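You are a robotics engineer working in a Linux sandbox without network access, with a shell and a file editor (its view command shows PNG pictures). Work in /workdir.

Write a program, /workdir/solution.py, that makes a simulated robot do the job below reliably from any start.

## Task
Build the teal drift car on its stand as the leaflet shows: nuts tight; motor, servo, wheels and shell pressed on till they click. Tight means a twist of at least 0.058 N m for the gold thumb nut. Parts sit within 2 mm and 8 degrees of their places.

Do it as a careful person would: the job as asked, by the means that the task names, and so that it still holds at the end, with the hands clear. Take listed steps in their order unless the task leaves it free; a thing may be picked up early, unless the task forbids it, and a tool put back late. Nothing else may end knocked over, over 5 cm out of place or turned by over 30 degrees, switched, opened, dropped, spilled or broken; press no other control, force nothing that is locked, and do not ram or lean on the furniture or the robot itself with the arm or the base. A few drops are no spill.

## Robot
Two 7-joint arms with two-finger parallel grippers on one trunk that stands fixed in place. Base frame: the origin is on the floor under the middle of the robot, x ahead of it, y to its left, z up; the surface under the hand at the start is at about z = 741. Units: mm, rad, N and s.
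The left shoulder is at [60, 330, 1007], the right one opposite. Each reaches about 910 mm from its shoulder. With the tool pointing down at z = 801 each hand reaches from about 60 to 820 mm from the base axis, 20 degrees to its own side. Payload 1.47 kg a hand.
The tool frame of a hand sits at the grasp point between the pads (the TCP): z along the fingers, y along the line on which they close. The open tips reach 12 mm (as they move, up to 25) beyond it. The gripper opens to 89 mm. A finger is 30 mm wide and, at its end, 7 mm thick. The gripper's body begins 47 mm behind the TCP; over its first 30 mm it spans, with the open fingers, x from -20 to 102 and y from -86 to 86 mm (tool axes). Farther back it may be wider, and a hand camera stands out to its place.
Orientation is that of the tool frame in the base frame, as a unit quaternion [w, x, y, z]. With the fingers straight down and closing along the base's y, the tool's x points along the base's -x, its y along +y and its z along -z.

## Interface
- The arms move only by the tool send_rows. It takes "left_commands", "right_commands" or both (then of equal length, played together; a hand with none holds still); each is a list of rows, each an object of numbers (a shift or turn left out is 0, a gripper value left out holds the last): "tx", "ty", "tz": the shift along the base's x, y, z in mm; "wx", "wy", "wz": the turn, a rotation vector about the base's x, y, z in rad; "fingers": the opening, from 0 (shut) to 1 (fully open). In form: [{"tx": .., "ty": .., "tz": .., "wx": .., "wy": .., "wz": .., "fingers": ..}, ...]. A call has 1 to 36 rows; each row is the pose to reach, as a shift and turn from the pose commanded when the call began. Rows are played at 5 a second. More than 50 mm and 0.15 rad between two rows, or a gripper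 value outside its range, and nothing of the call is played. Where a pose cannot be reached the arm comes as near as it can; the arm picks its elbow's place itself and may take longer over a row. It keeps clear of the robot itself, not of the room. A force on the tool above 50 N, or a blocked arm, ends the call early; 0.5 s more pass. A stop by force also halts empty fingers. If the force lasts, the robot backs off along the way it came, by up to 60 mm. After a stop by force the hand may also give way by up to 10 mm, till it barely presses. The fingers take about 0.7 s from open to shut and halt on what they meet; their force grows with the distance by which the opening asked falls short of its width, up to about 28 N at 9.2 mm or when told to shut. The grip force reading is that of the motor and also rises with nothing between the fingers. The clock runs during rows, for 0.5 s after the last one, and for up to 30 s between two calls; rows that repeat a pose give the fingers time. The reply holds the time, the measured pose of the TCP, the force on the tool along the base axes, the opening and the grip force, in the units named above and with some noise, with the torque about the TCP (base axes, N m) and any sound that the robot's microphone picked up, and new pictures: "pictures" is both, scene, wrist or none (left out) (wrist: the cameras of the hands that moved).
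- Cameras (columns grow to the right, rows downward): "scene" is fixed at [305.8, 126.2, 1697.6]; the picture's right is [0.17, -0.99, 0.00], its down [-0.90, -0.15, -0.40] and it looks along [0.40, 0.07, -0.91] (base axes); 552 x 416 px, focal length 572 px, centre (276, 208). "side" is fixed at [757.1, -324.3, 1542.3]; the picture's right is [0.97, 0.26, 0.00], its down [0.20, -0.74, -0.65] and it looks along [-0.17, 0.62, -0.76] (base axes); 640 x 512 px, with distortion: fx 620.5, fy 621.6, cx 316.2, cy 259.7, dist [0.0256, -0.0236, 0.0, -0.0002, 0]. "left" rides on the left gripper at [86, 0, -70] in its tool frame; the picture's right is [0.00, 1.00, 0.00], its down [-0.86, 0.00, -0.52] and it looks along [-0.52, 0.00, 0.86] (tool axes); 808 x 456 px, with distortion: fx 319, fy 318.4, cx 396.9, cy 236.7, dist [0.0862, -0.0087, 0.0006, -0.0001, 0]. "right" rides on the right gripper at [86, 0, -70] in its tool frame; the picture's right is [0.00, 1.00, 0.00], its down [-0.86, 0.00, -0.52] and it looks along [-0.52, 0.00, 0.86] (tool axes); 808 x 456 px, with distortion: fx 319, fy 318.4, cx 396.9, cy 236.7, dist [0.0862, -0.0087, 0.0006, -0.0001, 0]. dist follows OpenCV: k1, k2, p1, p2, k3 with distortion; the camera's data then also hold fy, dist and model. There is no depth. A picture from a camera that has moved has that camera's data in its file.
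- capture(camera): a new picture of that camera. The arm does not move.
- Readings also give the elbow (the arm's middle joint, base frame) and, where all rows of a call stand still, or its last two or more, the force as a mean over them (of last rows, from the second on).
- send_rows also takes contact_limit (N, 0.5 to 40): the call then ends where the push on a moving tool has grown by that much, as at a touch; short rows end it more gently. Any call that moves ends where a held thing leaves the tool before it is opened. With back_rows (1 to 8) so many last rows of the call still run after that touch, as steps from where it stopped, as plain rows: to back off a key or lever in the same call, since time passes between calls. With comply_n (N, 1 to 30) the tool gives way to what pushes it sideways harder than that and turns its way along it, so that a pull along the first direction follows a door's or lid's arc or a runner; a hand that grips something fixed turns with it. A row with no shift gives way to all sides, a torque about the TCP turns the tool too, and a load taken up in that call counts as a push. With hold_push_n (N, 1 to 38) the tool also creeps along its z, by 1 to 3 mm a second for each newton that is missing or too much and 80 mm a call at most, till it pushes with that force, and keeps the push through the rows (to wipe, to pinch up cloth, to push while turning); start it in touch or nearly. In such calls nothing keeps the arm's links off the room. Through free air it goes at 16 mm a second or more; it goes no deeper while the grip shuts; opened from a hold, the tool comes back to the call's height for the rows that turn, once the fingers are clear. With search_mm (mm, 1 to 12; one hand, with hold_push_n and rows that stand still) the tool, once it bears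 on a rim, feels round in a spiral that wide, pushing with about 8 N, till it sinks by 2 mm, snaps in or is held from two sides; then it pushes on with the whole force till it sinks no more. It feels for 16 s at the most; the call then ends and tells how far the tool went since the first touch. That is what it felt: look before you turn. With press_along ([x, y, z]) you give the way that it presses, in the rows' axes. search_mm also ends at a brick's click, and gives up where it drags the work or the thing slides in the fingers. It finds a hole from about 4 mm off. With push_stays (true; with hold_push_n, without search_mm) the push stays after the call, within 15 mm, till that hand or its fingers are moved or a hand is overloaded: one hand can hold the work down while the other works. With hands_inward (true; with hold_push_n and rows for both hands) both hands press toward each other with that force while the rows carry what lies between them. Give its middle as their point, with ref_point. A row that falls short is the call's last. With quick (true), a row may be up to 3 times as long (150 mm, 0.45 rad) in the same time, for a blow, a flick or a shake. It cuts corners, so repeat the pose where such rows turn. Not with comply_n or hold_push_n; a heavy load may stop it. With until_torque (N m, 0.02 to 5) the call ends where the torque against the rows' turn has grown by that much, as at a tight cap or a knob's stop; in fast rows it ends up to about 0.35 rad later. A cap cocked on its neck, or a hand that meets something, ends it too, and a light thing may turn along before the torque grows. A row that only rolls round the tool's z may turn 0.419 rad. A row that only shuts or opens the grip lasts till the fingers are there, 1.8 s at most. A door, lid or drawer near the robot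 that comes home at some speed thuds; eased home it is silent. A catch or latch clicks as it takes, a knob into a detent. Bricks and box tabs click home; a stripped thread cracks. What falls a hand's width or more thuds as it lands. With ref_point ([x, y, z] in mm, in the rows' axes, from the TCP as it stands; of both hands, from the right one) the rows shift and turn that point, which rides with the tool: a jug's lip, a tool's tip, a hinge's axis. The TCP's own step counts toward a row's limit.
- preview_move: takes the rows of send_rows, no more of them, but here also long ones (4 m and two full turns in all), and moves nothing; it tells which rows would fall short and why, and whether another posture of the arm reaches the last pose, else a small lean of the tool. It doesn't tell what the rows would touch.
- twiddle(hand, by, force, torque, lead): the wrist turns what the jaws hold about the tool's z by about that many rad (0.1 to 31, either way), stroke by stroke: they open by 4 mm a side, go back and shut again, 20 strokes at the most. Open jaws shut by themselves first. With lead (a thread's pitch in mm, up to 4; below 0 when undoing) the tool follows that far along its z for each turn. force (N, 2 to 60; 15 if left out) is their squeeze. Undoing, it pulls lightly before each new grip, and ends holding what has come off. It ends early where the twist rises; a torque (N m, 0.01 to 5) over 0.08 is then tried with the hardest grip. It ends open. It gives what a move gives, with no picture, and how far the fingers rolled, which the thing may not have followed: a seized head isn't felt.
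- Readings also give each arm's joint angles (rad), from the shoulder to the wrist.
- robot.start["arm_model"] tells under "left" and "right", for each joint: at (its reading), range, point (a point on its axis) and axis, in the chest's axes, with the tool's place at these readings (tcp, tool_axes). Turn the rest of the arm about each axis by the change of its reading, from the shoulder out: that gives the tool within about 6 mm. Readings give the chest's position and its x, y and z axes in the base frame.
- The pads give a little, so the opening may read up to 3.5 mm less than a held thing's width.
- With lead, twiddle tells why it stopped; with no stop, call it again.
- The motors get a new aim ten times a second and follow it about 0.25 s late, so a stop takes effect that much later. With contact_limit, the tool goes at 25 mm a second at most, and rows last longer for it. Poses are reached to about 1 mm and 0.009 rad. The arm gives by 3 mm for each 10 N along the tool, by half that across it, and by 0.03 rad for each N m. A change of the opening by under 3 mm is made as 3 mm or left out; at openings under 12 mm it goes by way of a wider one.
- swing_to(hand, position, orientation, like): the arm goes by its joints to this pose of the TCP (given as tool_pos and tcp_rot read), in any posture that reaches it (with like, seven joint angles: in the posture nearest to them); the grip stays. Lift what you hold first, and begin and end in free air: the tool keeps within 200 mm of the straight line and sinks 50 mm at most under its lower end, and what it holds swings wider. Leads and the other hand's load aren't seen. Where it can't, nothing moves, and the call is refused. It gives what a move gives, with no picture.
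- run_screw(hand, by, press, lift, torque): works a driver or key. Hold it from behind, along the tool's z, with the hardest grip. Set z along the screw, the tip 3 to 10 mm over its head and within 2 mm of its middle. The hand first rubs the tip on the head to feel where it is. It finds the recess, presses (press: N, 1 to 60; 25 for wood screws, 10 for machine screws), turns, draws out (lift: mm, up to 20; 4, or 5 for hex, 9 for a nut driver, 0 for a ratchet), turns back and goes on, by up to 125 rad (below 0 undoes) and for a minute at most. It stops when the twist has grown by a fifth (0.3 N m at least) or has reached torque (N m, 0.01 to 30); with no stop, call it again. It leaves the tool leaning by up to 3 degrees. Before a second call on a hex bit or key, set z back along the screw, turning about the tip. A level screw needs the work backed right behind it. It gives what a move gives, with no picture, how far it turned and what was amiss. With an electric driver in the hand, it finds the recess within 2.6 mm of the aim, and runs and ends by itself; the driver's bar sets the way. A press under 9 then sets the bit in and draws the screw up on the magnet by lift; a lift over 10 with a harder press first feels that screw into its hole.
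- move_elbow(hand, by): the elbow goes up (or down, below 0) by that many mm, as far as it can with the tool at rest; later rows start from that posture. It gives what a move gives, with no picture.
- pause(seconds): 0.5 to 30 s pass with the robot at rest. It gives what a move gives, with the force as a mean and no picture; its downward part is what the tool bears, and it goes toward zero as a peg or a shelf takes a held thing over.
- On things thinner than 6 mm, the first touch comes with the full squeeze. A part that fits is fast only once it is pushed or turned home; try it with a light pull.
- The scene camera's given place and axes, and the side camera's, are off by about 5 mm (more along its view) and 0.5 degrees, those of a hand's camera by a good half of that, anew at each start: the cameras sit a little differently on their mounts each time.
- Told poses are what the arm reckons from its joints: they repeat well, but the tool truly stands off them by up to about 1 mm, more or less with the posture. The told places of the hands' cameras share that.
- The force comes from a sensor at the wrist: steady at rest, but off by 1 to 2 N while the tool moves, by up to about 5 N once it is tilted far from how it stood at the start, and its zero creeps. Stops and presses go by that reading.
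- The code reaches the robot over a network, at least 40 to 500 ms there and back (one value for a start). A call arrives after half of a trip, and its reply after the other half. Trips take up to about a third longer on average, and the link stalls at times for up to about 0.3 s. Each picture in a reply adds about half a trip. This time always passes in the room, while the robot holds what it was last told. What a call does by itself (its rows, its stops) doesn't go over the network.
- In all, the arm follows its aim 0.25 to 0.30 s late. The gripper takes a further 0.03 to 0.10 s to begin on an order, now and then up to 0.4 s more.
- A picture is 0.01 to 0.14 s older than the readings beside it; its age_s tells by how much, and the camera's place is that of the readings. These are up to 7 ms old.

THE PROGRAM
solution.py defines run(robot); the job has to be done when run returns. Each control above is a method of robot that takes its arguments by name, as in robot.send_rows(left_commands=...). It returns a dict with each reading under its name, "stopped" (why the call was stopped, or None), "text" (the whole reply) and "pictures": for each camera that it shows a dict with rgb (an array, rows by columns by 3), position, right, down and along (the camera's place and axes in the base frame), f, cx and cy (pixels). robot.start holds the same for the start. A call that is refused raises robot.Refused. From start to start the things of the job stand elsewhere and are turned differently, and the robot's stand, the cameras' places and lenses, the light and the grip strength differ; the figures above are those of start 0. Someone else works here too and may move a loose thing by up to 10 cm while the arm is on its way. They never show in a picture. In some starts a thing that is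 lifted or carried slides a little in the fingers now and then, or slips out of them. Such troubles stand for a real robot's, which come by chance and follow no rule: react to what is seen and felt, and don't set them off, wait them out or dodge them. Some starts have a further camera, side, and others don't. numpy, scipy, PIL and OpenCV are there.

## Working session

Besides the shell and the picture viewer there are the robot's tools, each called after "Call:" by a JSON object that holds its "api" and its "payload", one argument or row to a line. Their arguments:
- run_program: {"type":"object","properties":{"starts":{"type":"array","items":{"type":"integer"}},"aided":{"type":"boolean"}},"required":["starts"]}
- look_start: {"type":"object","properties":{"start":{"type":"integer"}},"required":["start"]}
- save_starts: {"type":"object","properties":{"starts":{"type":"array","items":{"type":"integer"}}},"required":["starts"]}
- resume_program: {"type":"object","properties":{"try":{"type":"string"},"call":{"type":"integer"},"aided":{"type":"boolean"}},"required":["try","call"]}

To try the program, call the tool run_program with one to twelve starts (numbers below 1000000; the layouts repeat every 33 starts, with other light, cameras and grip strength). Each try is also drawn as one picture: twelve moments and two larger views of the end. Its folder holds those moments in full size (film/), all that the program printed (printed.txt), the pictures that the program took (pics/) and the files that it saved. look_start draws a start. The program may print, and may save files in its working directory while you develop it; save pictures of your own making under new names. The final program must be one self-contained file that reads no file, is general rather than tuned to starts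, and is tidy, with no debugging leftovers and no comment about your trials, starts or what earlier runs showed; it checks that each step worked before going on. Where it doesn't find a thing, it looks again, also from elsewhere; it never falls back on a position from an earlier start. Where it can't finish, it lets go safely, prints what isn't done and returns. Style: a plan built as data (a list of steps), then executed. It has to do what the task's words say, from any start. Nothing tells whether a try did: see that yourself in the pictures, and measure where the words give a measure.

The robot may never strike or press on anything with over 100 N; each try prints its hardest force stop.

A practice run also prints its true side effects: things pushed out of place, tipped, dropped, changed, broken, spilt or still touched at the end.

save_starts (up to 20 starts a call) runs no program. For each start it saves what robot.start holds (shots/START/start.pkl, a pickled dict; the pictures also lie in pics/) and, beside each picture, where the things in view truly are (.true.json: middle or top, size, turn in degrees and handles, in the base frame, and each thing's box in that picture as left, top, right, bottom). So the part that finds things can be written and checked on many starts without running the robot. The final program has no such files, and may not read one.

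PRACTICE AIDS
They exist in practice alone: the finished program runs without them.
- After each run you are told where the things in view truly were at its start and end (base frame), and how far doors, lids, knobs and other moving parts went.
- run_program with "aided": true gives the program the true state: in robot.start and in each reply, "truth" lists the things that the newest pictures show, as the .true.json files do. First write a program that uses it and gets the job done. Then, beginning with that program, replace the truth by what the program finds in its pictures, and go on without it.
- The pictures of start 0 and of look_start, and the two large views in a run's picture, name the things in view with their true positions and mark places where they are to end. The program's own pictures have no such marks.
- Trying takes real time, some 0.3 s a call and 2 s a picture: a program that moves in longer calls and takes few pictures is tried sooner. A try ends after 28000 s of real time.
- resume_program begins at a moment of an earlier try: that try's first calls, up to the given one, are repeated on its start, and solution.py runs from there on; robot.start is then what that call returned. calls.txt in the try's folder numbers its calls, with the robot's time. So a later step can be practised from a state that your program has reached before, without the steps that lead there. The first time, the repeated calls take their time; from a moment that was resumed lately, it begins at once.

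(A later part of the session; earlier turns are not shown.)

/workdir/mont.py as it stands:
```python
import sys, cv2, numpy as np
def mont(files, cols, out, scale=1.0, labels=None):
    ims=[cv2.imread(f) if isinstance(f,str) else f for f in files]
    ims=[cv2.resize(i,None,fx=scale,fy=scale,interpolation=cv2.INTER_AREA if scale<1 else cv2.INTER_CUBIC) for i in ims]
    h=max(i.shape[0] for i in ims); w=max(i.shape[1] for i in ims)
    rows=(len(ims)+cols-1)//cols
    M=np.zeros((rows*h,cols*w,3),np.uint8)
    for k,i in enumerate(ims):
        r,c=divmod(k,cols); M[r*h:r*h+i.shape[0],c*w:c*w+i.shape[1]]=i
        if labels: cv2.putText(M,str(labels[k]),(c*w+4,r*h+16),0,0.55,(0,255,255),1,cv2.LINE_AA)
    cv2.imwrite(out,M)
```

View /workdir/v/m.png

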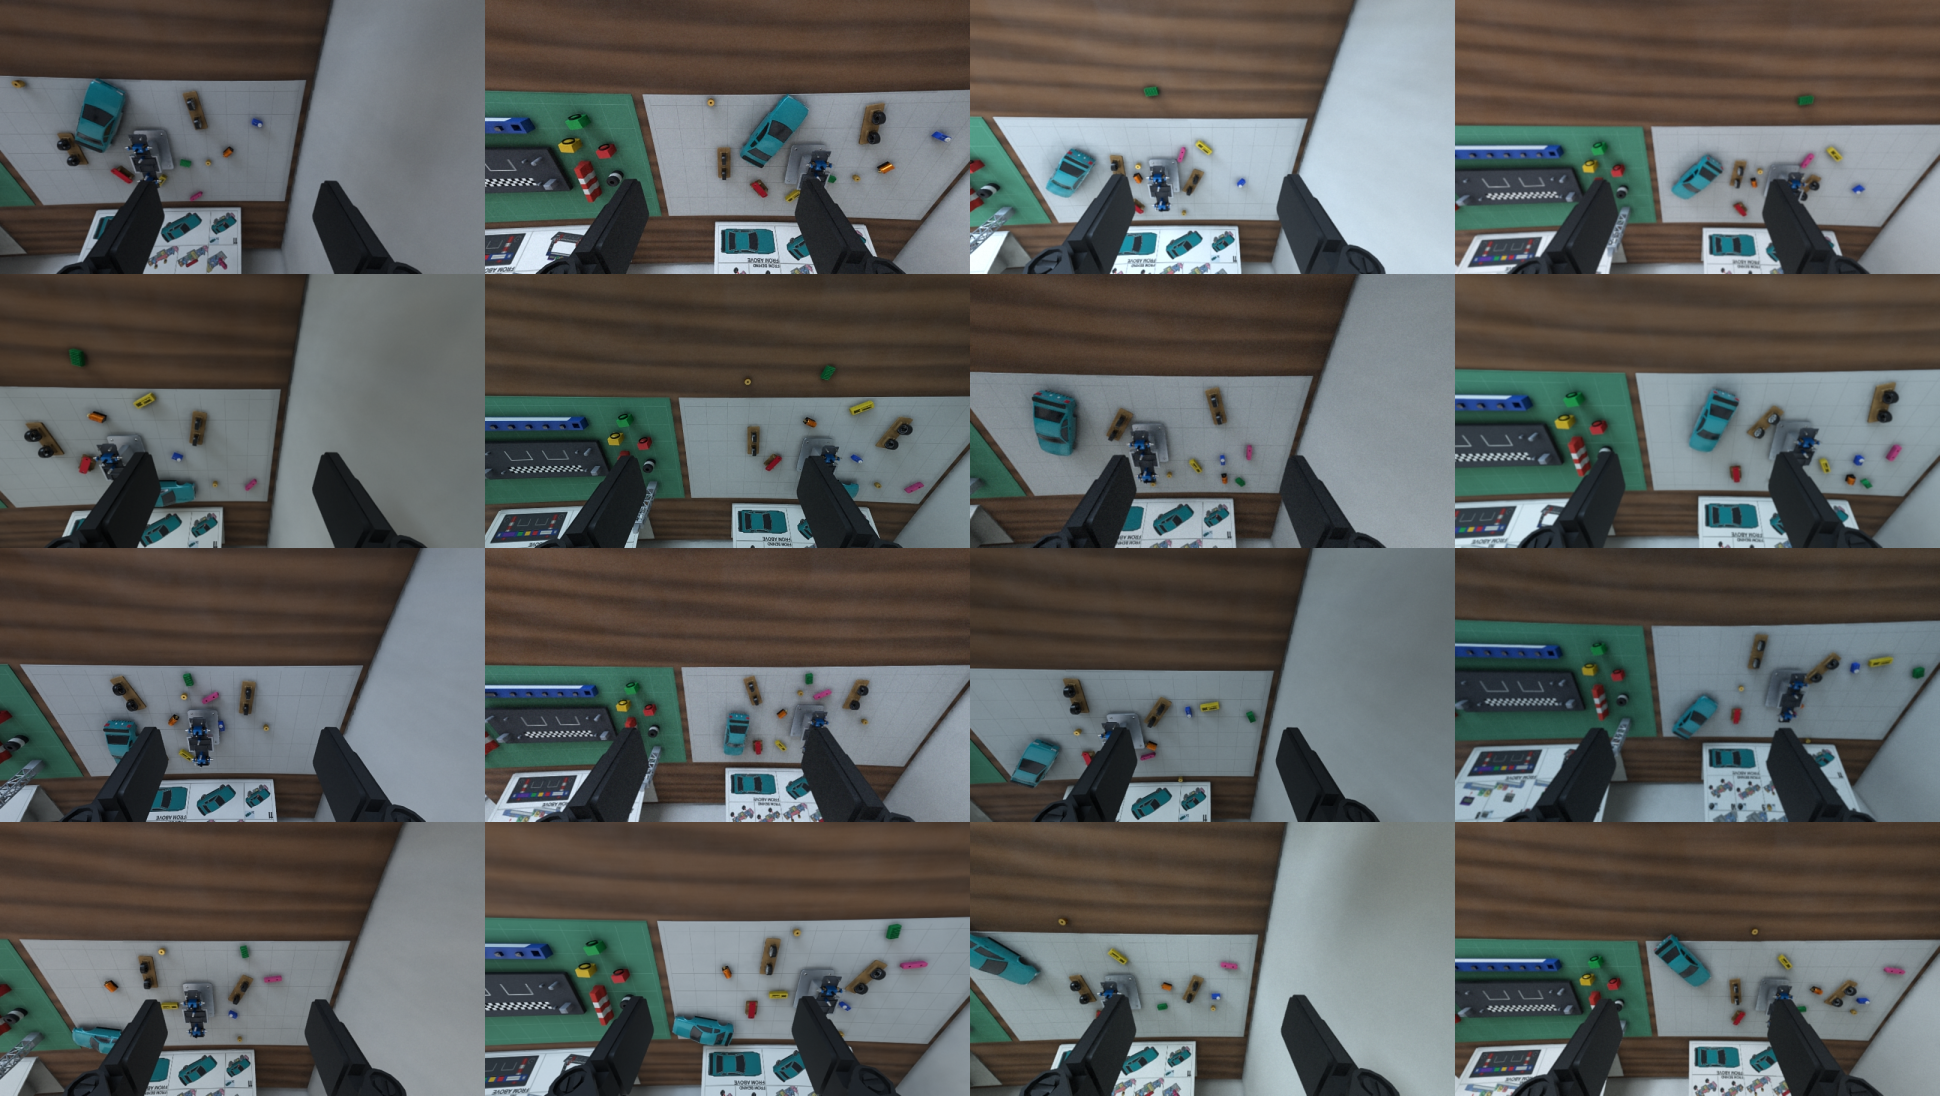

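```bash
cd /workdir
python3 - <<'E'
import pickle,numpy as np,glob
from scipy.spatial.transform import Rotation as Rot
np.set_printoptions(precision=3,suppress=True,linewidth=200)
st=pickle.load(open('shots/0/start.pkl','rb'))
def fk(m,q):
    R=np.eye(3);t=np.zeros(3)
    for a,p,d in zip(m['axis'],m['point'],np.array(q)-m['at']):
        a=np.array(a);a/=np.linalg.norm(a);p=np.array(p)
        Ri=Rot.from_rotvec(a*d).as_matrix(); t=R@(p-Ri@p)+t; R=R@Ri
    return R@m['tcp']+t+[0,0,1007],R@np.array(m['tool_axes']).T
for f in sorted(glob.glob('runs/003_start0/shot*.pkl')):
    r=pickle.load(open(f,'rb')); 
    if f.endswith('01.pkl'): print(r.keys(), r['text'])
    p=r['pictures']['left']
    if 'left_tcp_rot' in r:
        q=r['left_tcp_rot']; R=Rot.from_quat(q[1:]+q[:1]).as_matrix()
        P,Rk=fk(st['arm_model']['left'],r['left_joint angles'])
        print(R.T@(p['position']-r['left_tool_pos']),R.T@p['along'],P-r['left_tool_pos'],Rot.from_matrix(Rk@R.T).as_rotvec())
    else: print(p['position'],p['along'],p['right'])
for h in ('left','right'):
  for s in (0,1,2,3):
    m=pickle.load(open(f'shots/{s}/start.pkl','rb'))['arm_model'][h]
    P,R=fk(m,np.zeros(7)); print(h,P,R.ravel())
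E
```

```text
dict_keys(['stopped', 'text', 'taken', 'truth', 'pictures']) taken
[ 709.6  199.6 1010.2] [ 0.83   0.004 -0.558] [-0.004  1.     0.002]
[749.9 290.3 928.8] [ 0.831  0.002 -0.556] [-0.001  1.     0.002]
[750.  200.3 929.7] [ 0.831  0.002 -0.556] [-0.001  1.     0.002]
[749.  187.9 929.4] [ 0.831  0.002 -0.556] [-0.001  1.     0.003]
[752.  198.8 935.9] [ 0.837 -0.009 -0.548] [ 0.008  1.    -0.005]
[752.3 197.8 937. ] [ 0.837 -0.009 -0.548] [ 0.008  1.    -0.004]
[752.4 196.4 939.3] [ 0.837 -0.009 -0.548] [ 0.008  1.    -0.005]
[569.9 174.7 949.1] [ 0.516  0.001 -0.856] [0.002 1.    0.002]
[533.2 175.2 920.5] [ 0.517  0.005 -0.856] [-0.007  1.     0.002]
[603.8 174.2 919.2] [ 0.518  0.001 -0.855] [0.001 1.    0.001]
[601.9 154.1 919. ] [ 0.504  0.12  -0.855] [-0.228  0.974  0.002]
[655.  260.6 919.6] [ 0.003 -0.514 -0.858] [1.    0.003 0.001]
left [ -40.929  329.949 1889.191] [-1.  0. -0. -0. -1.  0. -0.  0.  1.]
left [ -41.094  329.987 1889.246] [-1. -0. -0.  0. -1.  0. -0.  0.  1.]
left [ -41.122  329.928 1889.279] [-1.  0. -0. -0. -1.  0. -0.  0.  1.]
left [ -41.04   329.962 1889.356] [-1. -0. -0.  0. -1. -0. -0. -0.  1.]
right [ -40.976 -329.983 1889.283] [-1. -0.  0.  0. -1.  0.  0.  0.  1.]
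right [ -40.912 -330.024 1889.372] [-1.  0.  0. -0. -1. -0.  0. -0.  1.]
right [ -41.013 -330.025 1889.205] [-1. -0.  0.  0. -1. -0.  0. -0.  1.]
right [ -40.911 -329.949 1889.259] [-1. -0.  0.  0. -1. -0.  0. -0.  1.]
```

```bash
cd /workdir; python3 - <<'E'
import pickle,numpy as np,glob
from scipy.spatial.transform import Rotation as Rot
np.set_printoptions(precision=3,suppress=True,linewidth=200)
for h in ('left','right'):
    m=pickle.load(open(f'shots/1/start.pkl','rb'))['arm_model'][h]
    R=np.eye(3);t=np.zeros(3)
    for a,p,d in zip(m['axis'],m['point'],-np.array(m['at'])):
        a=np.array(a);a/=np.linalg.norm(a);p=np.array(p)
        print(h,R@a,R@p+t)
        Ri=Rot.from_rotvec(a*d).as_matrix(); t=R@(p-Ri@p)+t; R=R@Ri
def fk(m,q):
    R=np.eye(3);t=np.zeros(3)
    for a,p,d in zip(m['axis'],m['point'],np.array(q)-m['at']):
        a=np.array(a);a/=np.linalg.norm(a);p=np.array(p)
        Ri=Rot.from_rotvec(a*d).as_matrix(); t=R@(p-Ri@p)+t; R=R@Ri
    return R@m['tcp']+t+[0,0,1007],R@np.array(m['tool_axes']).T
for s in range(10):
    st=pickle.load(open(f'shots/{s}/start.pkl','rb'))
    for h in ('left','right'):
        m=st['arm_model'][h];p=st['pictures'][h]
        R=np.array(m['tool_axes']).T; P=np.array(m['tcp'])+st['chest position']
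        print(s,h,P-st[h+'_tool_pos'],R.T@(p['position']-P),R.T@p['along'],R.T@p['right'])
E
```

```text
left [ 0.  0. -1.] [ 60. 330.   0.]
left [-0.  1.  0.] [ 60. 330.   0.]
left [ 0. -0. -1.] [ 59.954 329.976 292.998]
left [0. 1. 0.] [112.485 329.976 292.995]
left [-0. -0. -1.] [ 35.028 329.97  635.476]
left [ 0.  1. -0.] [ 35.028 329.97  635.476]
left [ 0. -0. -1.] [-41.046 330.012 732.446]
right [0. 0. 1.] [  60. -330.    0.]
right [0. 1. 0.] [  60. -330.    0.]
right [-0. -0.  1.] [  60.003 -330.012  292.97 ]
right [-0.  1. -0.] [ 112.516 -329.965  293.042]
right [0. 0. 1.] [  35.056 -329.974  635.571]
right [-0.  1.  0.] [  35.056 -329.974  635.571]
right [ 0. -0.  1.] [ -40.933 -330.025  732.572]
0 left [0.2 0.1 0.2] [ 86.279   0.002 -69.726] [-0.517  0.001  0.856] [ 0.     1.    -0.001]
0 right [ 0.  -0.1  0. ] [ 86.814   0.681 -70.183] [-0.517  0.001  0.856] [ 0.     1.    -0.001]
1 left [ 0.2 -0.3 -0.2] [ 86.628   0.195 -69.765] [-0.517  0.     0.856] [0. 1. 0.]
1 right [ 0.  -0.4 -0. ] [ 85.949   0.801 -70.239] [-0.517  0.     0.856] [0. 1. 0.]
2 left [ 0.2 -0.1 -0.1] [ 86.607   0.064 -69.791] [-0.518 -0.002  0.855] [-0.001  1.     0.001]
2 right [ 0.  -0.2 -0.2] [ 85.365   0.056 -70.143] [-0.517 -0.002  0.856] [-0.001  1.     0.001]
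3 left [ 0.1 -0.4 -0.4] [ 86.207   0.462 -69.691] [-0.517  0.     0.856] [0.001 1.    0.   ]
3 right [-0.1 -0.2 -0. ] [ 87.086  -0.222 -70.317] [-0.517  0.     0.856] [ 0.  1. -0.]
4 left [ 0.1 -0.1 -0.1] [ 86.407   0.242 -69.891] [-0.518  0.001  0.856] [-0.     1.    -0.002]
4 right [-0.1 -0.1 -0.2] [ 86.328  -0.602 -70.365] [-0.518  0.001  0.855] [-0.     1.    -0.002]
5 left [0.2 0.  0.1] [ 86.563  -0.147 -69.722] [-0.519  0.001  0.855] [ 0.001  1.    -0.001]
5 right [ 0.2  0.1 -0.1] [ 85.935   0.316 -70.357] [-0.519  0.001  0.855] [ 0.001  1.    -0.   ]
6 left [-0.1 -0.1  0.1] [ 85.897   0.447 -69.529] [-0.517  0.001  0.856] [0.002 1.    0.   ]
6 right [-0.1  0.1  0.1] [ 86.252  -0.718 -70.161] [-0.517  0.001  0.856] [ 0.001  1.    -0.   ]
7 left [0.4 0.  0. ] [ 86.549   0.083 -69.539] [-0.516 -0.001  0.856] [-0.     1.     0.001]
7 right [ 0.  -0.2  0. ] [ 85.414   0.466 -69.983] [-0.517 -0.001  0.856] [-0.     1.     0.001]
8 left [ 0.1 -0.2  0.2] [ 86.298   0.054 -69.779] [-0.518 -0.     0.855] [-0.  1. -0.]
8 right [-0.1 -0.2  0.2] [ 86.758   0.37  -70.052] [-0.518 -0.     0.855] [-0.  1.  0.]
9 left [ 0.1 -0.2  0.2] [ 86.251   0.157 -69.56 ] [-0.517 -0.     0.856] [-0.  1.  0.]
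9 right [ 0.  -0.2  0.2] [ 86.608  -0.216 -69.891] [-0.517 -0.     0.856] [-0.  1.  0.]
```

```bash
cd /workdir; cat > lib0.py <<'E'
import numpy as np, pickle, cv2, time
from scipy.spatial.transform import Rotation as Rot
np.set_printoptions(precision=2,suppress=True,linewidth=200)
DOWN=np.array([[-1,0,0],[0,1,0],[0,0,-1.]])
FAR=np.array([[1,0,0],[0,-1,0],[0,0,-1.]])
def q2R(q): return Rot.from_quat([q[1],q[2],q[3],q[0]]).as_matrix()
def R2q(R): q=Rot.from_matrix(R).as_quat(); return [float(q[3]),float(q[0]),float(q[1]),float(q[2])]
def rz(a): return Rot.from_euler('z',a,degrees=True).as_matrix()
def ry(a): return Rot.from_euler('y',a,degrees=True).as_matrix()
def rx(a): return Rot.from_euler('x',a,degrees=True).as_matrix()
def skew(a): return np.array([[0,-a[2],a[1]],[a[2],0,-a[0]],[-a[1],a[0],0.]])
def logR(R): return cv2.Rodrigues(R)[0].ravel()
def expR(w): return cv2.Rodrigues(np.asarray(w,float))[0]
class Kin:
    def __init__(s,m,chest):
        s.a=np.array(m['axis'],float); s.a/=np.linalg.norm(s.a,axis=1)[:,None]
        s.p=np.array(m['point'],float)+chest; s.at=np.array(m['at']); s.lim=np.array(m['range'])
        s.tcp=np.array(m['tcp'])+chest; s.R=expR(logR(np.array(m['tool_axes']).T)); 
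        U,_,V=np.linalg.svd(np.array(m['tool_axes']).T); s.R=U@V
    def fk(s,q):
        R=np.eye(3);t=np.zeros(3);A=np.empty((7,3));P=np.empty((7,3))
        for i in range(7):
            A[i]=R@s.a[i];P[i]=R@s.p[i]+t
            R=R@expR(s.a[i]*(q[i]-s.at[i])); t=P[i]-R@s.p[i]
        return R@s.tcp+t,R@s.R,A,P
    def ik(s,p,R,q,ref=None,it=60):
        q=np.array(q,float)
        for k in range(it):
            P,Rk,A,O=s.fk(q)
            e=np.r_[(p-P)/300,Rot.from_matrix(R@Rk.T).as_rotvec()]
            J=np.vstack([np.cross(A,P-O).T/300,A.T])
            Ji=J.T@np.linalg.inv(J@J.T+(1e-4+0.05*e@e)*np.eye(6))
            d=Ji@e
            if ref is not None and k<it-10:
                g=np.zeros(7); g[2]=-q[2]
                d+=0.5*(g-Ji@J@g)
            q=np.clip(q+d*min(1,0.4/max(1e-9,abs(d).max())),s.lim[:,0]+.05,s.lim[:,1]-.05)
        P,Rk,_,_=s.fk(q)
        return q,np.linalg.norm(p-P)+300*np.linalg.norm(Rot.from_matrix(R@Rk.T).as_rotvec())
CAM=np.array([86,0,-70.])
_a=np.array([-0.5172,0,0.8559]);_a/=np.linalg.norm(_a)
RC=np.array([[0,1,0],np.cross(_a,[0,1,0]),_a]).T   # camera axes in tool frame (right, down, along)
def look_pose(c,target,right):
    a=np.array(target,float)-c; a/=np.linalg.norm(a); r=np.array(right,float); r-=a*(r@a); r/=np.linalg.norm(r)
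    R=np.array([r,np.cross(a,r),a]).T@RC.T
    return np.array(c)-R@CAM,R
class B:
    def __init__(s,robot):
        s.r=robot; s.last=robot.start; s.n=0; s.log=[]
        if 'arm_model' in robot.start:
            s.K={h:Kin(robot.start['arm_model'][h],np.array([0,0,1007.])) for h in ('left','right')}
    def pose(s,h): return np.array(s.last[h+'_tool_pos'],float), q2R(s.last[h+'_tcp_rot'])
    def best(s,h,p,R):
        sg=-1 if h=='left' else 1; best=None
        az=np.arctan2(p[1]+sg*330,p[0]-60)
        for j7 in (0,-2,2):
          for j5 in (0,-1.2,1.2):
            q,e=s.K[h].ik(np.array(p,float),R,[sg*az,0.3,0,1.5,j5,1.3,j7],ref=1)
            c=e+abs(q[2])*.1+abs(q[4])*.05+0.01*abs(q[6])
            if best is None or c<best[0]: best=(c,q,e)
        return best[1],best[2]
    def swing(s,h,p,R):
        q,e=s.best(h,p,R)
        try: s.last=s.r.swing_to(hand=h,position=[float(x) for x in p],orientation=R2q(R),like=[float(x) for x in q])
        except s.r.Refused as ex: print('REFUSED',h,p,q,e,ex); return False
        print('swing',h,np.round(p),'want',q,round(e,2),'got',s.last[h+'_joint angles'],s.pose(h)[0]-p)
        return True
    def go(s,h,p,R,f=None,hold=1,step=45,**kw):
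        p0,R0=s.pose(h); d=np.array(p,float)-p0; w=Rot.from_matrix(R@R0.T).as_rotvec()
        n=int(max(1,np.ceil(np.linalg.norm(d)/step),np.ceil(np.linalg.norm(w)/0.14)))
        rows=[]
        for k in list(range(1,n+1))+[n]*hold:
            r=dict(zip(['tx','ty','tz','wx','wy','wz'],[float(x) for x in np.r_[d,w]*k/n]))
            if f is not None: r['fingers']=f
            rows.append(r)
        s.last=s.r.send_rows(**{h+'_commands':rows},**kw)
        p1,R1=s.pose(h)
        print('go',h,np.round(p),'err',np.round(p1-p,1),round(np.linalg.norm(Rot.from_matrix(R@R1.T).as_rotvec()),3),s.last['stopped'],s.last[h+'_joint angles'],s.last[h+'_wrist_force'],s.last[h+'_gripper_width'])
        return s.last
    def shot(s,h,tag=''):
        r=s.r.capture(camera=h); s.n+=1
        d={k:v for k,v in s.last.items() if k!='pictures'}; d['pic']=r['pictures'][h]; d['truth']=r.get('truth'); d['cam']=h; d['tag']=tag
        pickle.dump(d,open(f'shot{s.n:02d}.pkl','wb'))
        return d
E
cat > exp.py <<'E'
def run(robot):
    b=B(robot)
    b.swing('left',[520,200,1020],FAR)
    p,R=look_pose(np.array([520,-60,1060.]),[520,200,1040],[1,0,0])
    b.swing('right',p,R); b.go('right',p,R,1.0,hold=3)
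    for yaw,f in [(0,1),(0,0.3),(-90,0.3),(-90,0.0),(-90,0.6),(-90,1),(-45,1),(90,1)]:
        b.go('left',[520,200,1020],rz(yaw)@FAR,f,hold=5); b.shot('right',f'grip {yaw} {f}')
    p,R=look_pose(np.array([520,20,1000.]),[520,200,980],[1,0,0])
    b.go('right',p,R,1.0,hold=3)
    for yaw,f in [(90,0.3),(0,0.3),(0,0),(0,1)]:
        b.go('left',[520,200,1020],rz(yaw)@FAR,f,hold=5); b.shot('right',f'grip {yaw} {f}')
    b.go('right',p+[-50,-200,50],R)
    b.swing('right',[350,-300,1050],FAR)
    # leaflet
    for y in (290,200,110,20):
        p,R=look_pose(np.array([810,y,1080.]),[980,y,960],[0,-1,0])
        b.go('left',p,R,1.0); b.shot('left','leaflet')
    for y in (20,110,200,290):
        p,R=look_pose(np.array([790,y,1000.]),[940,y,880],[0,-1,0])
        b.go('left',p,R,1.0); b.shot('left','leaflet')
E
cat lib0.py exp.py > solution.py
```

```text
(no output)
```

Call:
{"api": "run_program", "payload": {
  "starts": [1],
  "aided": true
}}

```text
start 1: the program ran to its end; ended at 67 s after 46 calls; force stops 0; side effects: none; picture: runs/004_start1/film.png
truly, at the start (base frame, mm): green speed controller middle [426.0, 123.0, 745.0], turned -82.0 degrees; yellow battery middle [564.0, 231.0, 747.0], turned -132.0 degrees; pink foam bumper middle [585.0, 174.0, 747.0], turned 162.0 degrees; red top deck middle [768.0, 29.0, 754.0], turned -56.0 degrees; orange kit motor middle [662.0, 54.0, 750.0], turned 17.0 degrees; blue steering servo middle [679.0, 333.0, 749.0], turned -33.0 degrees; gold thumb nut middle [800.0, 168.0, 748.0], turned 114.0 degrees; gold thumb nut middle [619.0, 62.0, 748.0], turned -23.0 degrees; white-spoked kit wheel middle [660.0, 208.0, 758.0], turned -25.0 degrees; white-spoked kit wheel middle [700.0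, 190.0, 758.0], turned -25.0 degrees; white-spoked kit wheel middle [612.0, 9.0, 758.0], turned 175.0 degrees; white-spoked kit wheel middle [656.0, 5.0, 758.0], turned 175.0 degrees; teal body shell middle [641.0, -109.0, 764.0], turned 50.0 degrees; kit chassis middle [655.0, 125.0, 810.0], turned -90.0 degrees; green start lamp middle [540.0, -340.0, 755.0], turned -81.0 degrees; wheel rack middle [679.0, 199.0, 746.0], turned -115.0 degrees
truly, at the end (base frame, mm): green speed controller middle [426.0, 123.0, 745.0], turned -82.0 degrees; yellow battery middle [564.0, 231.0, 747.0], turned -132.0 degrees; pink foam bumper middle [585.0, 174.0, 747.0], turned 162.0 degrees; red top deck middle [768.0, 29.0, 754.0], turned -56.0 degrees; orange kit motor middle [662.0, 54.0, 750.0], turned 17.0 degrees; blue steering servo middle [679.0, 333.0, 749.0], turned -33.0 degrees; gold thumb nut middle [800.0, 168.0, 748.0], turned 114.0 degrees; gold thumb nut middle [619.0, 62.0, 748.0], turned -23.0 degrees; white-spoked kit wheel middle [660.0, 208.0, 758.0], turned -25.0 degrees; white-spoked kit wheel middle [700.0, 190.0, 758.0], turned -25.0 degrees; white-spoked kit wheel middle [612.0, 9.0, 758.0], turned 175.0 degrees; white-spoked kit wheel middle [656.0, 5.0, 758.0], turned 175.0 degrees; teal body shell middle [641.0, -109.0, 764.0], turned 50.0 degrees; car leaflet middle [965.0, 127.0, 873.0], turned -91.0 degrees; wheel rack middle [679.0, 199.0, 746.0], turned -115.0 degrees; kit chassis middle [655.0, 125.0, 810.0], turned -90.0 degrees
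3, 0.3, 0.1] 0.0
go left [ 520  200 1020] err [-0.2  0.1  0.2] 0.008 None [0.175, -0.005, 0.098, 1.897, 0.003, 1.246, -1.299] [0.2, 0.2, 0.3] 53.2
go left [ 520  200 1020] err [ 0.5  0.  -0.9] 0.003 None [0.176, 0.003, 0.099, 1.887, -0.002, 1.253, -1.293] [0.1, 0.0, 0.4] 88.8
go left [ 520  200 1020] err [0.4 0.  0.1] 0.004 None [0.176, 0.003, 0.099, 1.883, -0.002, 1.258, -0.508] [-0.3, 0.1, 0.4] 88.8
go left [ 520  200 1020] err [-0.4 -0.1  0.3] 0.008 None [0.169, -0.007, 0.108, 1.895, -0.003, 1.248, 1.845] [0.3, 0.0, 0.4] 88.8
go right [520. 120. 951.] err [ 0.6 -0.1  0.2] 0.006 None [0.625, 0.794, -0.218, 1.895, 2.269, 1.874, -2.639] [-1.7, 1.2, 1.0] 88.8
go left [ 520  200 1020] err [-0.2 -0.1 -0.2] 0.005 None [0.168, 0.002, 0.108, 1.885, -0.002, 1.258, 1.852] [0.1, 0.3, 0.2] 26.7
go left [ 520  200 1020] err [ 0.5  0.1 -0.5] 0.003 None [0.164, 0.002, 0.11, 1.887, 0.002, 1.255, 0.276] [-0.2, 0.4, 0.4] 26.7
go left [ 520  200 1020] err [-0.3 -0.2  0.7] 0.003 None [0.166, 0.0, 0.11, 1.885, 0.002, 1.258, 0.278] [0.0, 0.2, 0.1] 0.0
go left [ 520  200 1020] err [ 0.3  0.  -0.5] 0.004 None [0.166, -0.002, 0.112, 1.892, -0.003, 1.25, 0.278] [0.4, 0.3, 0.2] 88.8
go right [ 470.  -80. 1001.] err [-0.3 -0.4  0.3] 0.005 None [0.463, 0.503, -0.494, 2.309, 1.876, 2.168, -2.665] [-1.8, 1.6, 0.7] 88.8
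swing right [ 350 -300 1050] want [ 0.1  -0.65  0.    2.37  0.    1.42  0.1 ] 0.0 got [0.093, -0.644, 0.007, 2.37, 0.005, 1.417, 0.096] [ 0.5  0.1 -0.5]
go left [874. 290. 989.] err [-0.7 -0.1 -0.2] 0.002 None [0.515, 1.15, -0.862, 1.426, 0.0, -0.726, 0.768] [0.2, 0.0, -0.5] 88.8
go left [874. 200. 989.] err [ 0.3  1.1 -0. ] 0.003 None [0.7, 1.218, -0.941, 1.384, 0.201, -0.595, 0.716] [0.9, -0.2, 0.2] 88.8
go left [874. 110. 989.] err [-0.2 -1.1  0.3] 0.002 None [0.853, 1.351, -1.072, 1.241, 0.471, -0.396, 0.648] [0.4, 0.3, -0.2] 88.8
go left [874.  20. 989.] err [0.5 1.2 0.7] 0.002 None [0.916, 1.59, -1.424, 0.984, 0.717, -0.087, 0.782] [0.6, -0.2, -0.5] 88.8
go left [848.  20. 906.] err [-0.5 -2.  -0.1] 0.005 None [1.016, 1.674, -1.354, 1.122, 0.752, -0.159, 0.792] [0.3, 0.5, 0.1] 88.8
go left [848. 110. 906.] err [ 0.1  0.7 -0.4] 0.004 None [0.902, 1.422, -1.011, 1.353, 0.501, -0.483, 0.663] [0.5, 0.7, -0.2] 88.8
go left [848. 200. 906.] err [-0.1  0.4  0.1] 0.003 None [0.759, 1.319, -0.935, 1.489, 0.262, -0.668, 0.752] [0.5, 0.2, -0.5] 88.8
go left [848. 290. 906.] err [ 0.4 -0.4  0.3] 0.0 None [0.581, 1.281, -0.906, 1.52, 0.068, -0.81, 0.831] [0.3, 0.5, -0.2] 88.8
```

```bash
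cd /workdir; cat > util.py <<'E'
import pickle,glob,cv2,numpy as np
from mont import mont
def shots(run):
    d=glob.glob(f'/workdir/runs/{run:03d}_*')[0]
    return [pickle.load(open(f,'rb')) for f in sorted(glob.glob(d+'/shot*.pkl'),key=lambda f:int(f.split('shot')[-1][:-4]))]
def bgr(s): return np.ascontiguousarray((s['pic']['rgb'] if 'pic' in s else s['rgb'])[:,:,::-1])
def gam(im,g=0.6): return (255*(im/255.)**g).astype(np.uint8)
E
python3 -c "
from util import *
S=shots(4)
mont([gam(bgr(s))[:,150:650] for s in S[:12]],4,'v/m.png',0.95,[s['tag'] for s in S[:12]])
mont([bgr(S[i]) for i in (12,13,14,18)],2,'v/m2.png',1.2)
"
```

```text
(no output)
```

View /workdir/v/m.png

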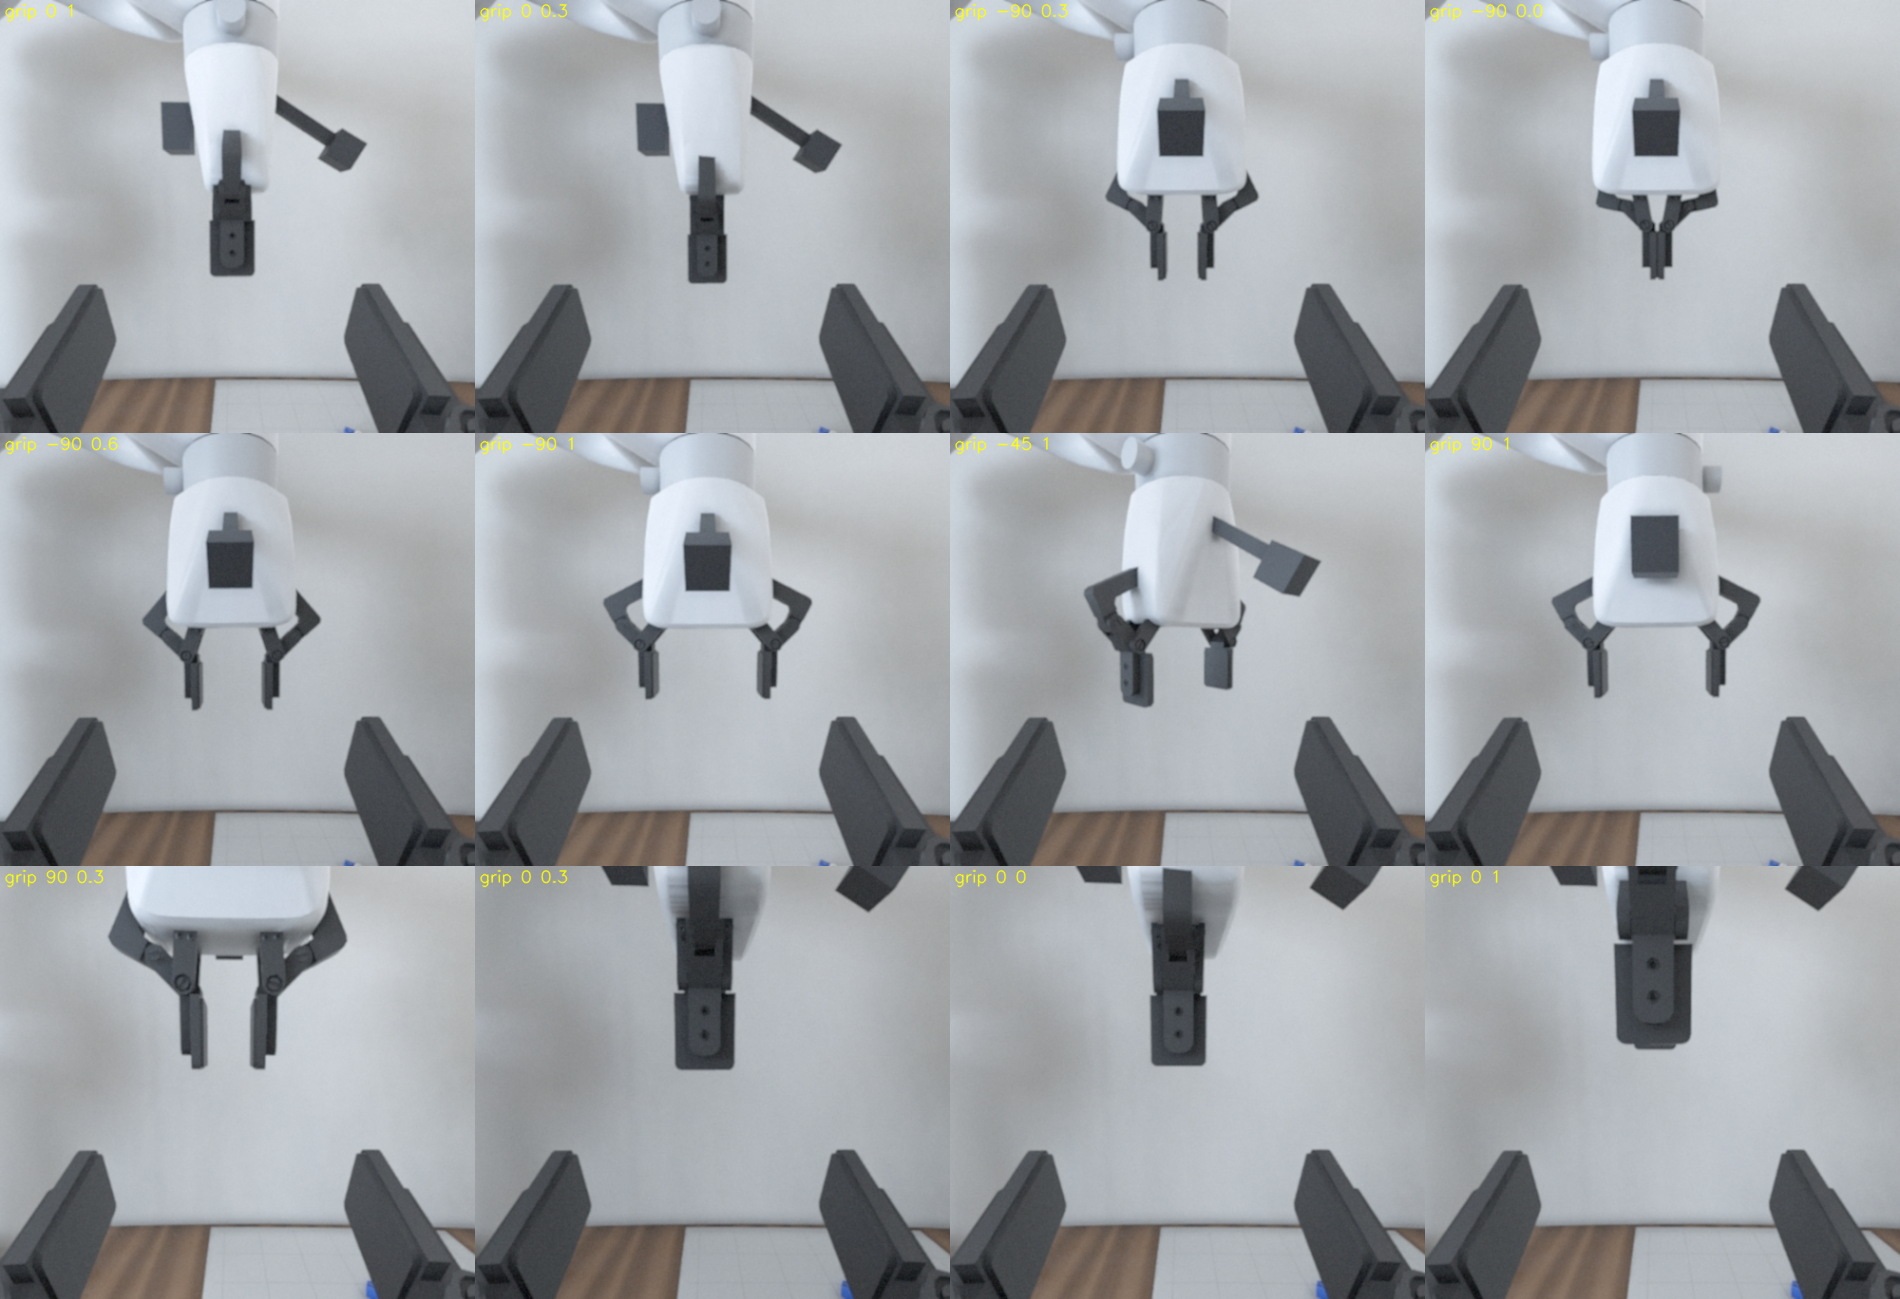

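View /workdir/v/m2.png

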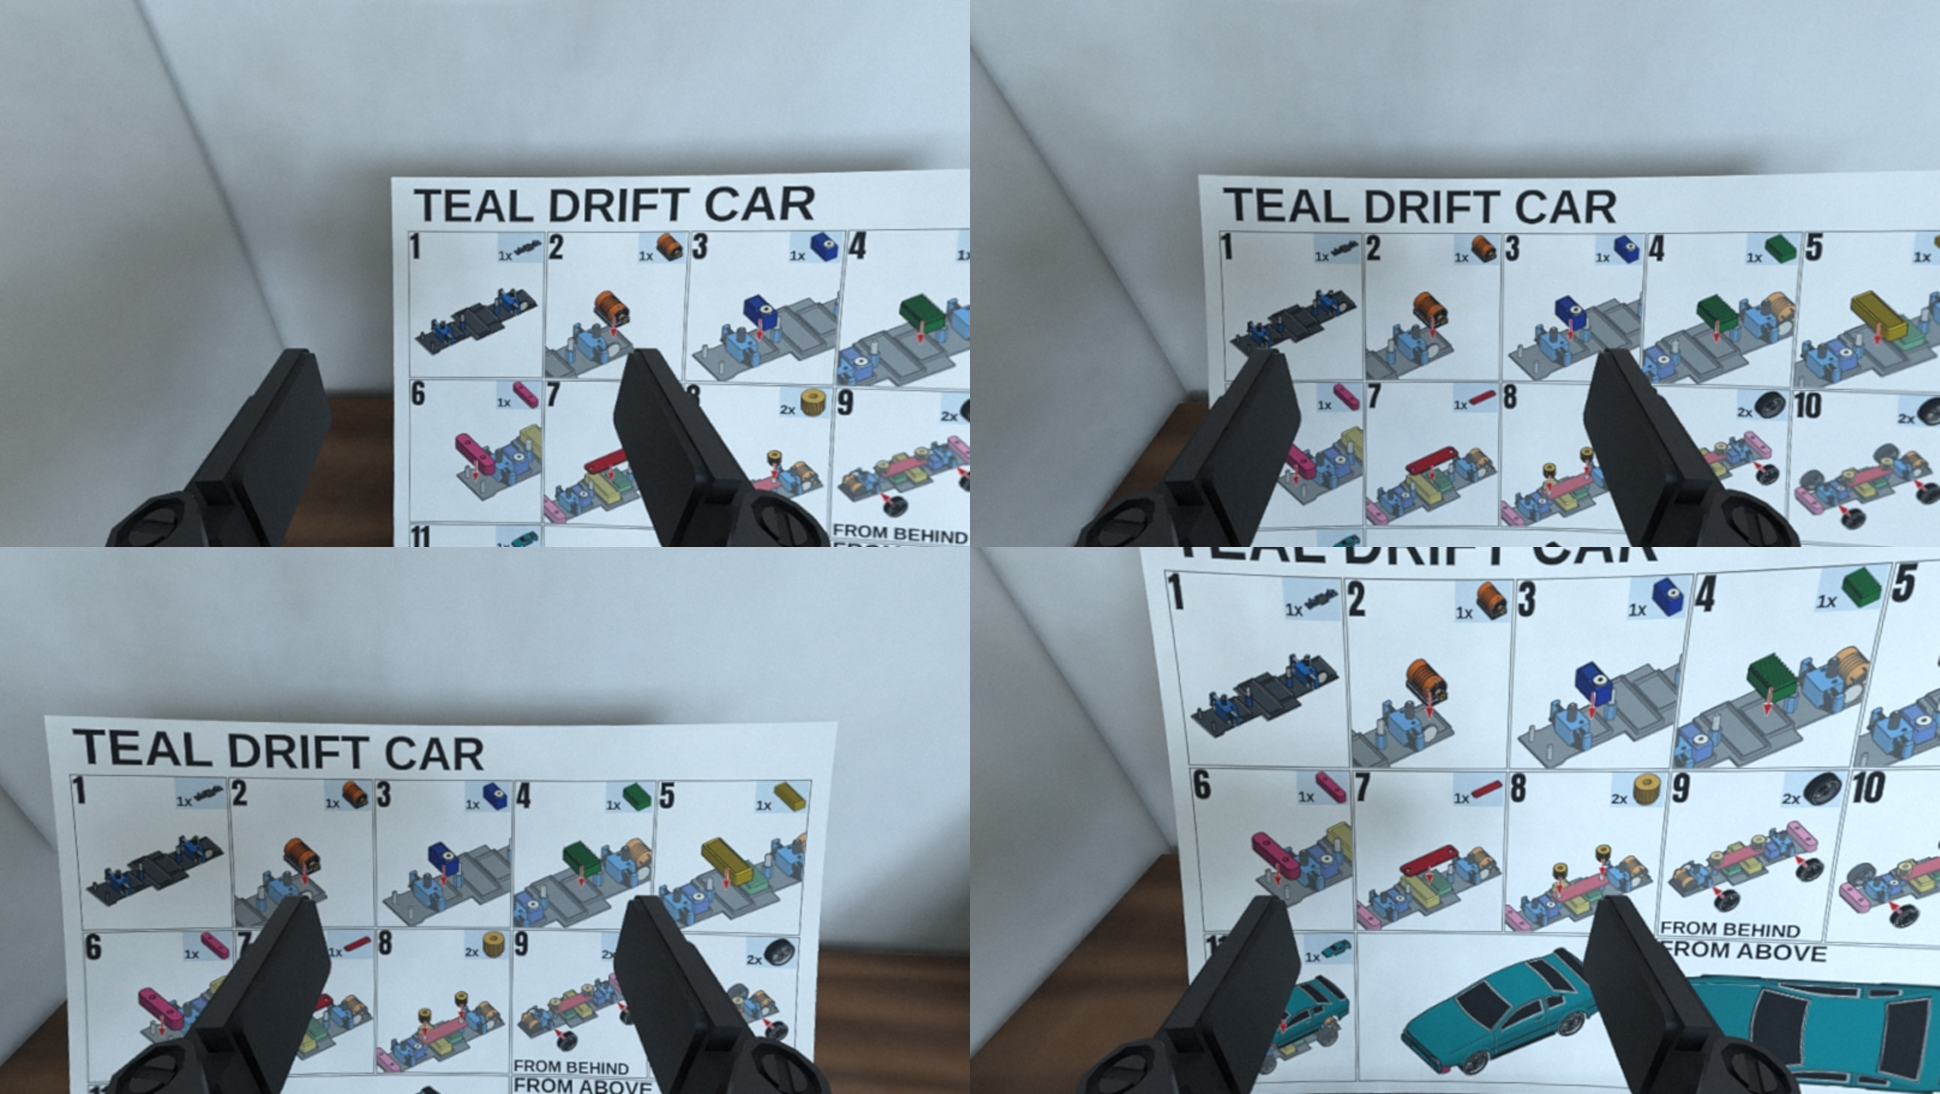

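```bash
cd /workdir; python3 -c "
from util import *
S=shots(4)
a=bgr(S[18])[10:190,310:760]; b=bgr(S[17])[10:200,430:808]
c=bgr(S[18])[180:330,170:808]
mont([cv2.resize(a,None,fx=4,fy=4,interpolation=cv2.INTER_CUBIC),cv2.resize(c,None,fx=2.8,fy=2.8,interpolation=cv2.INTER_CUBIC)],1,'v/m.png',1)
"
```

```text
(no output)
```

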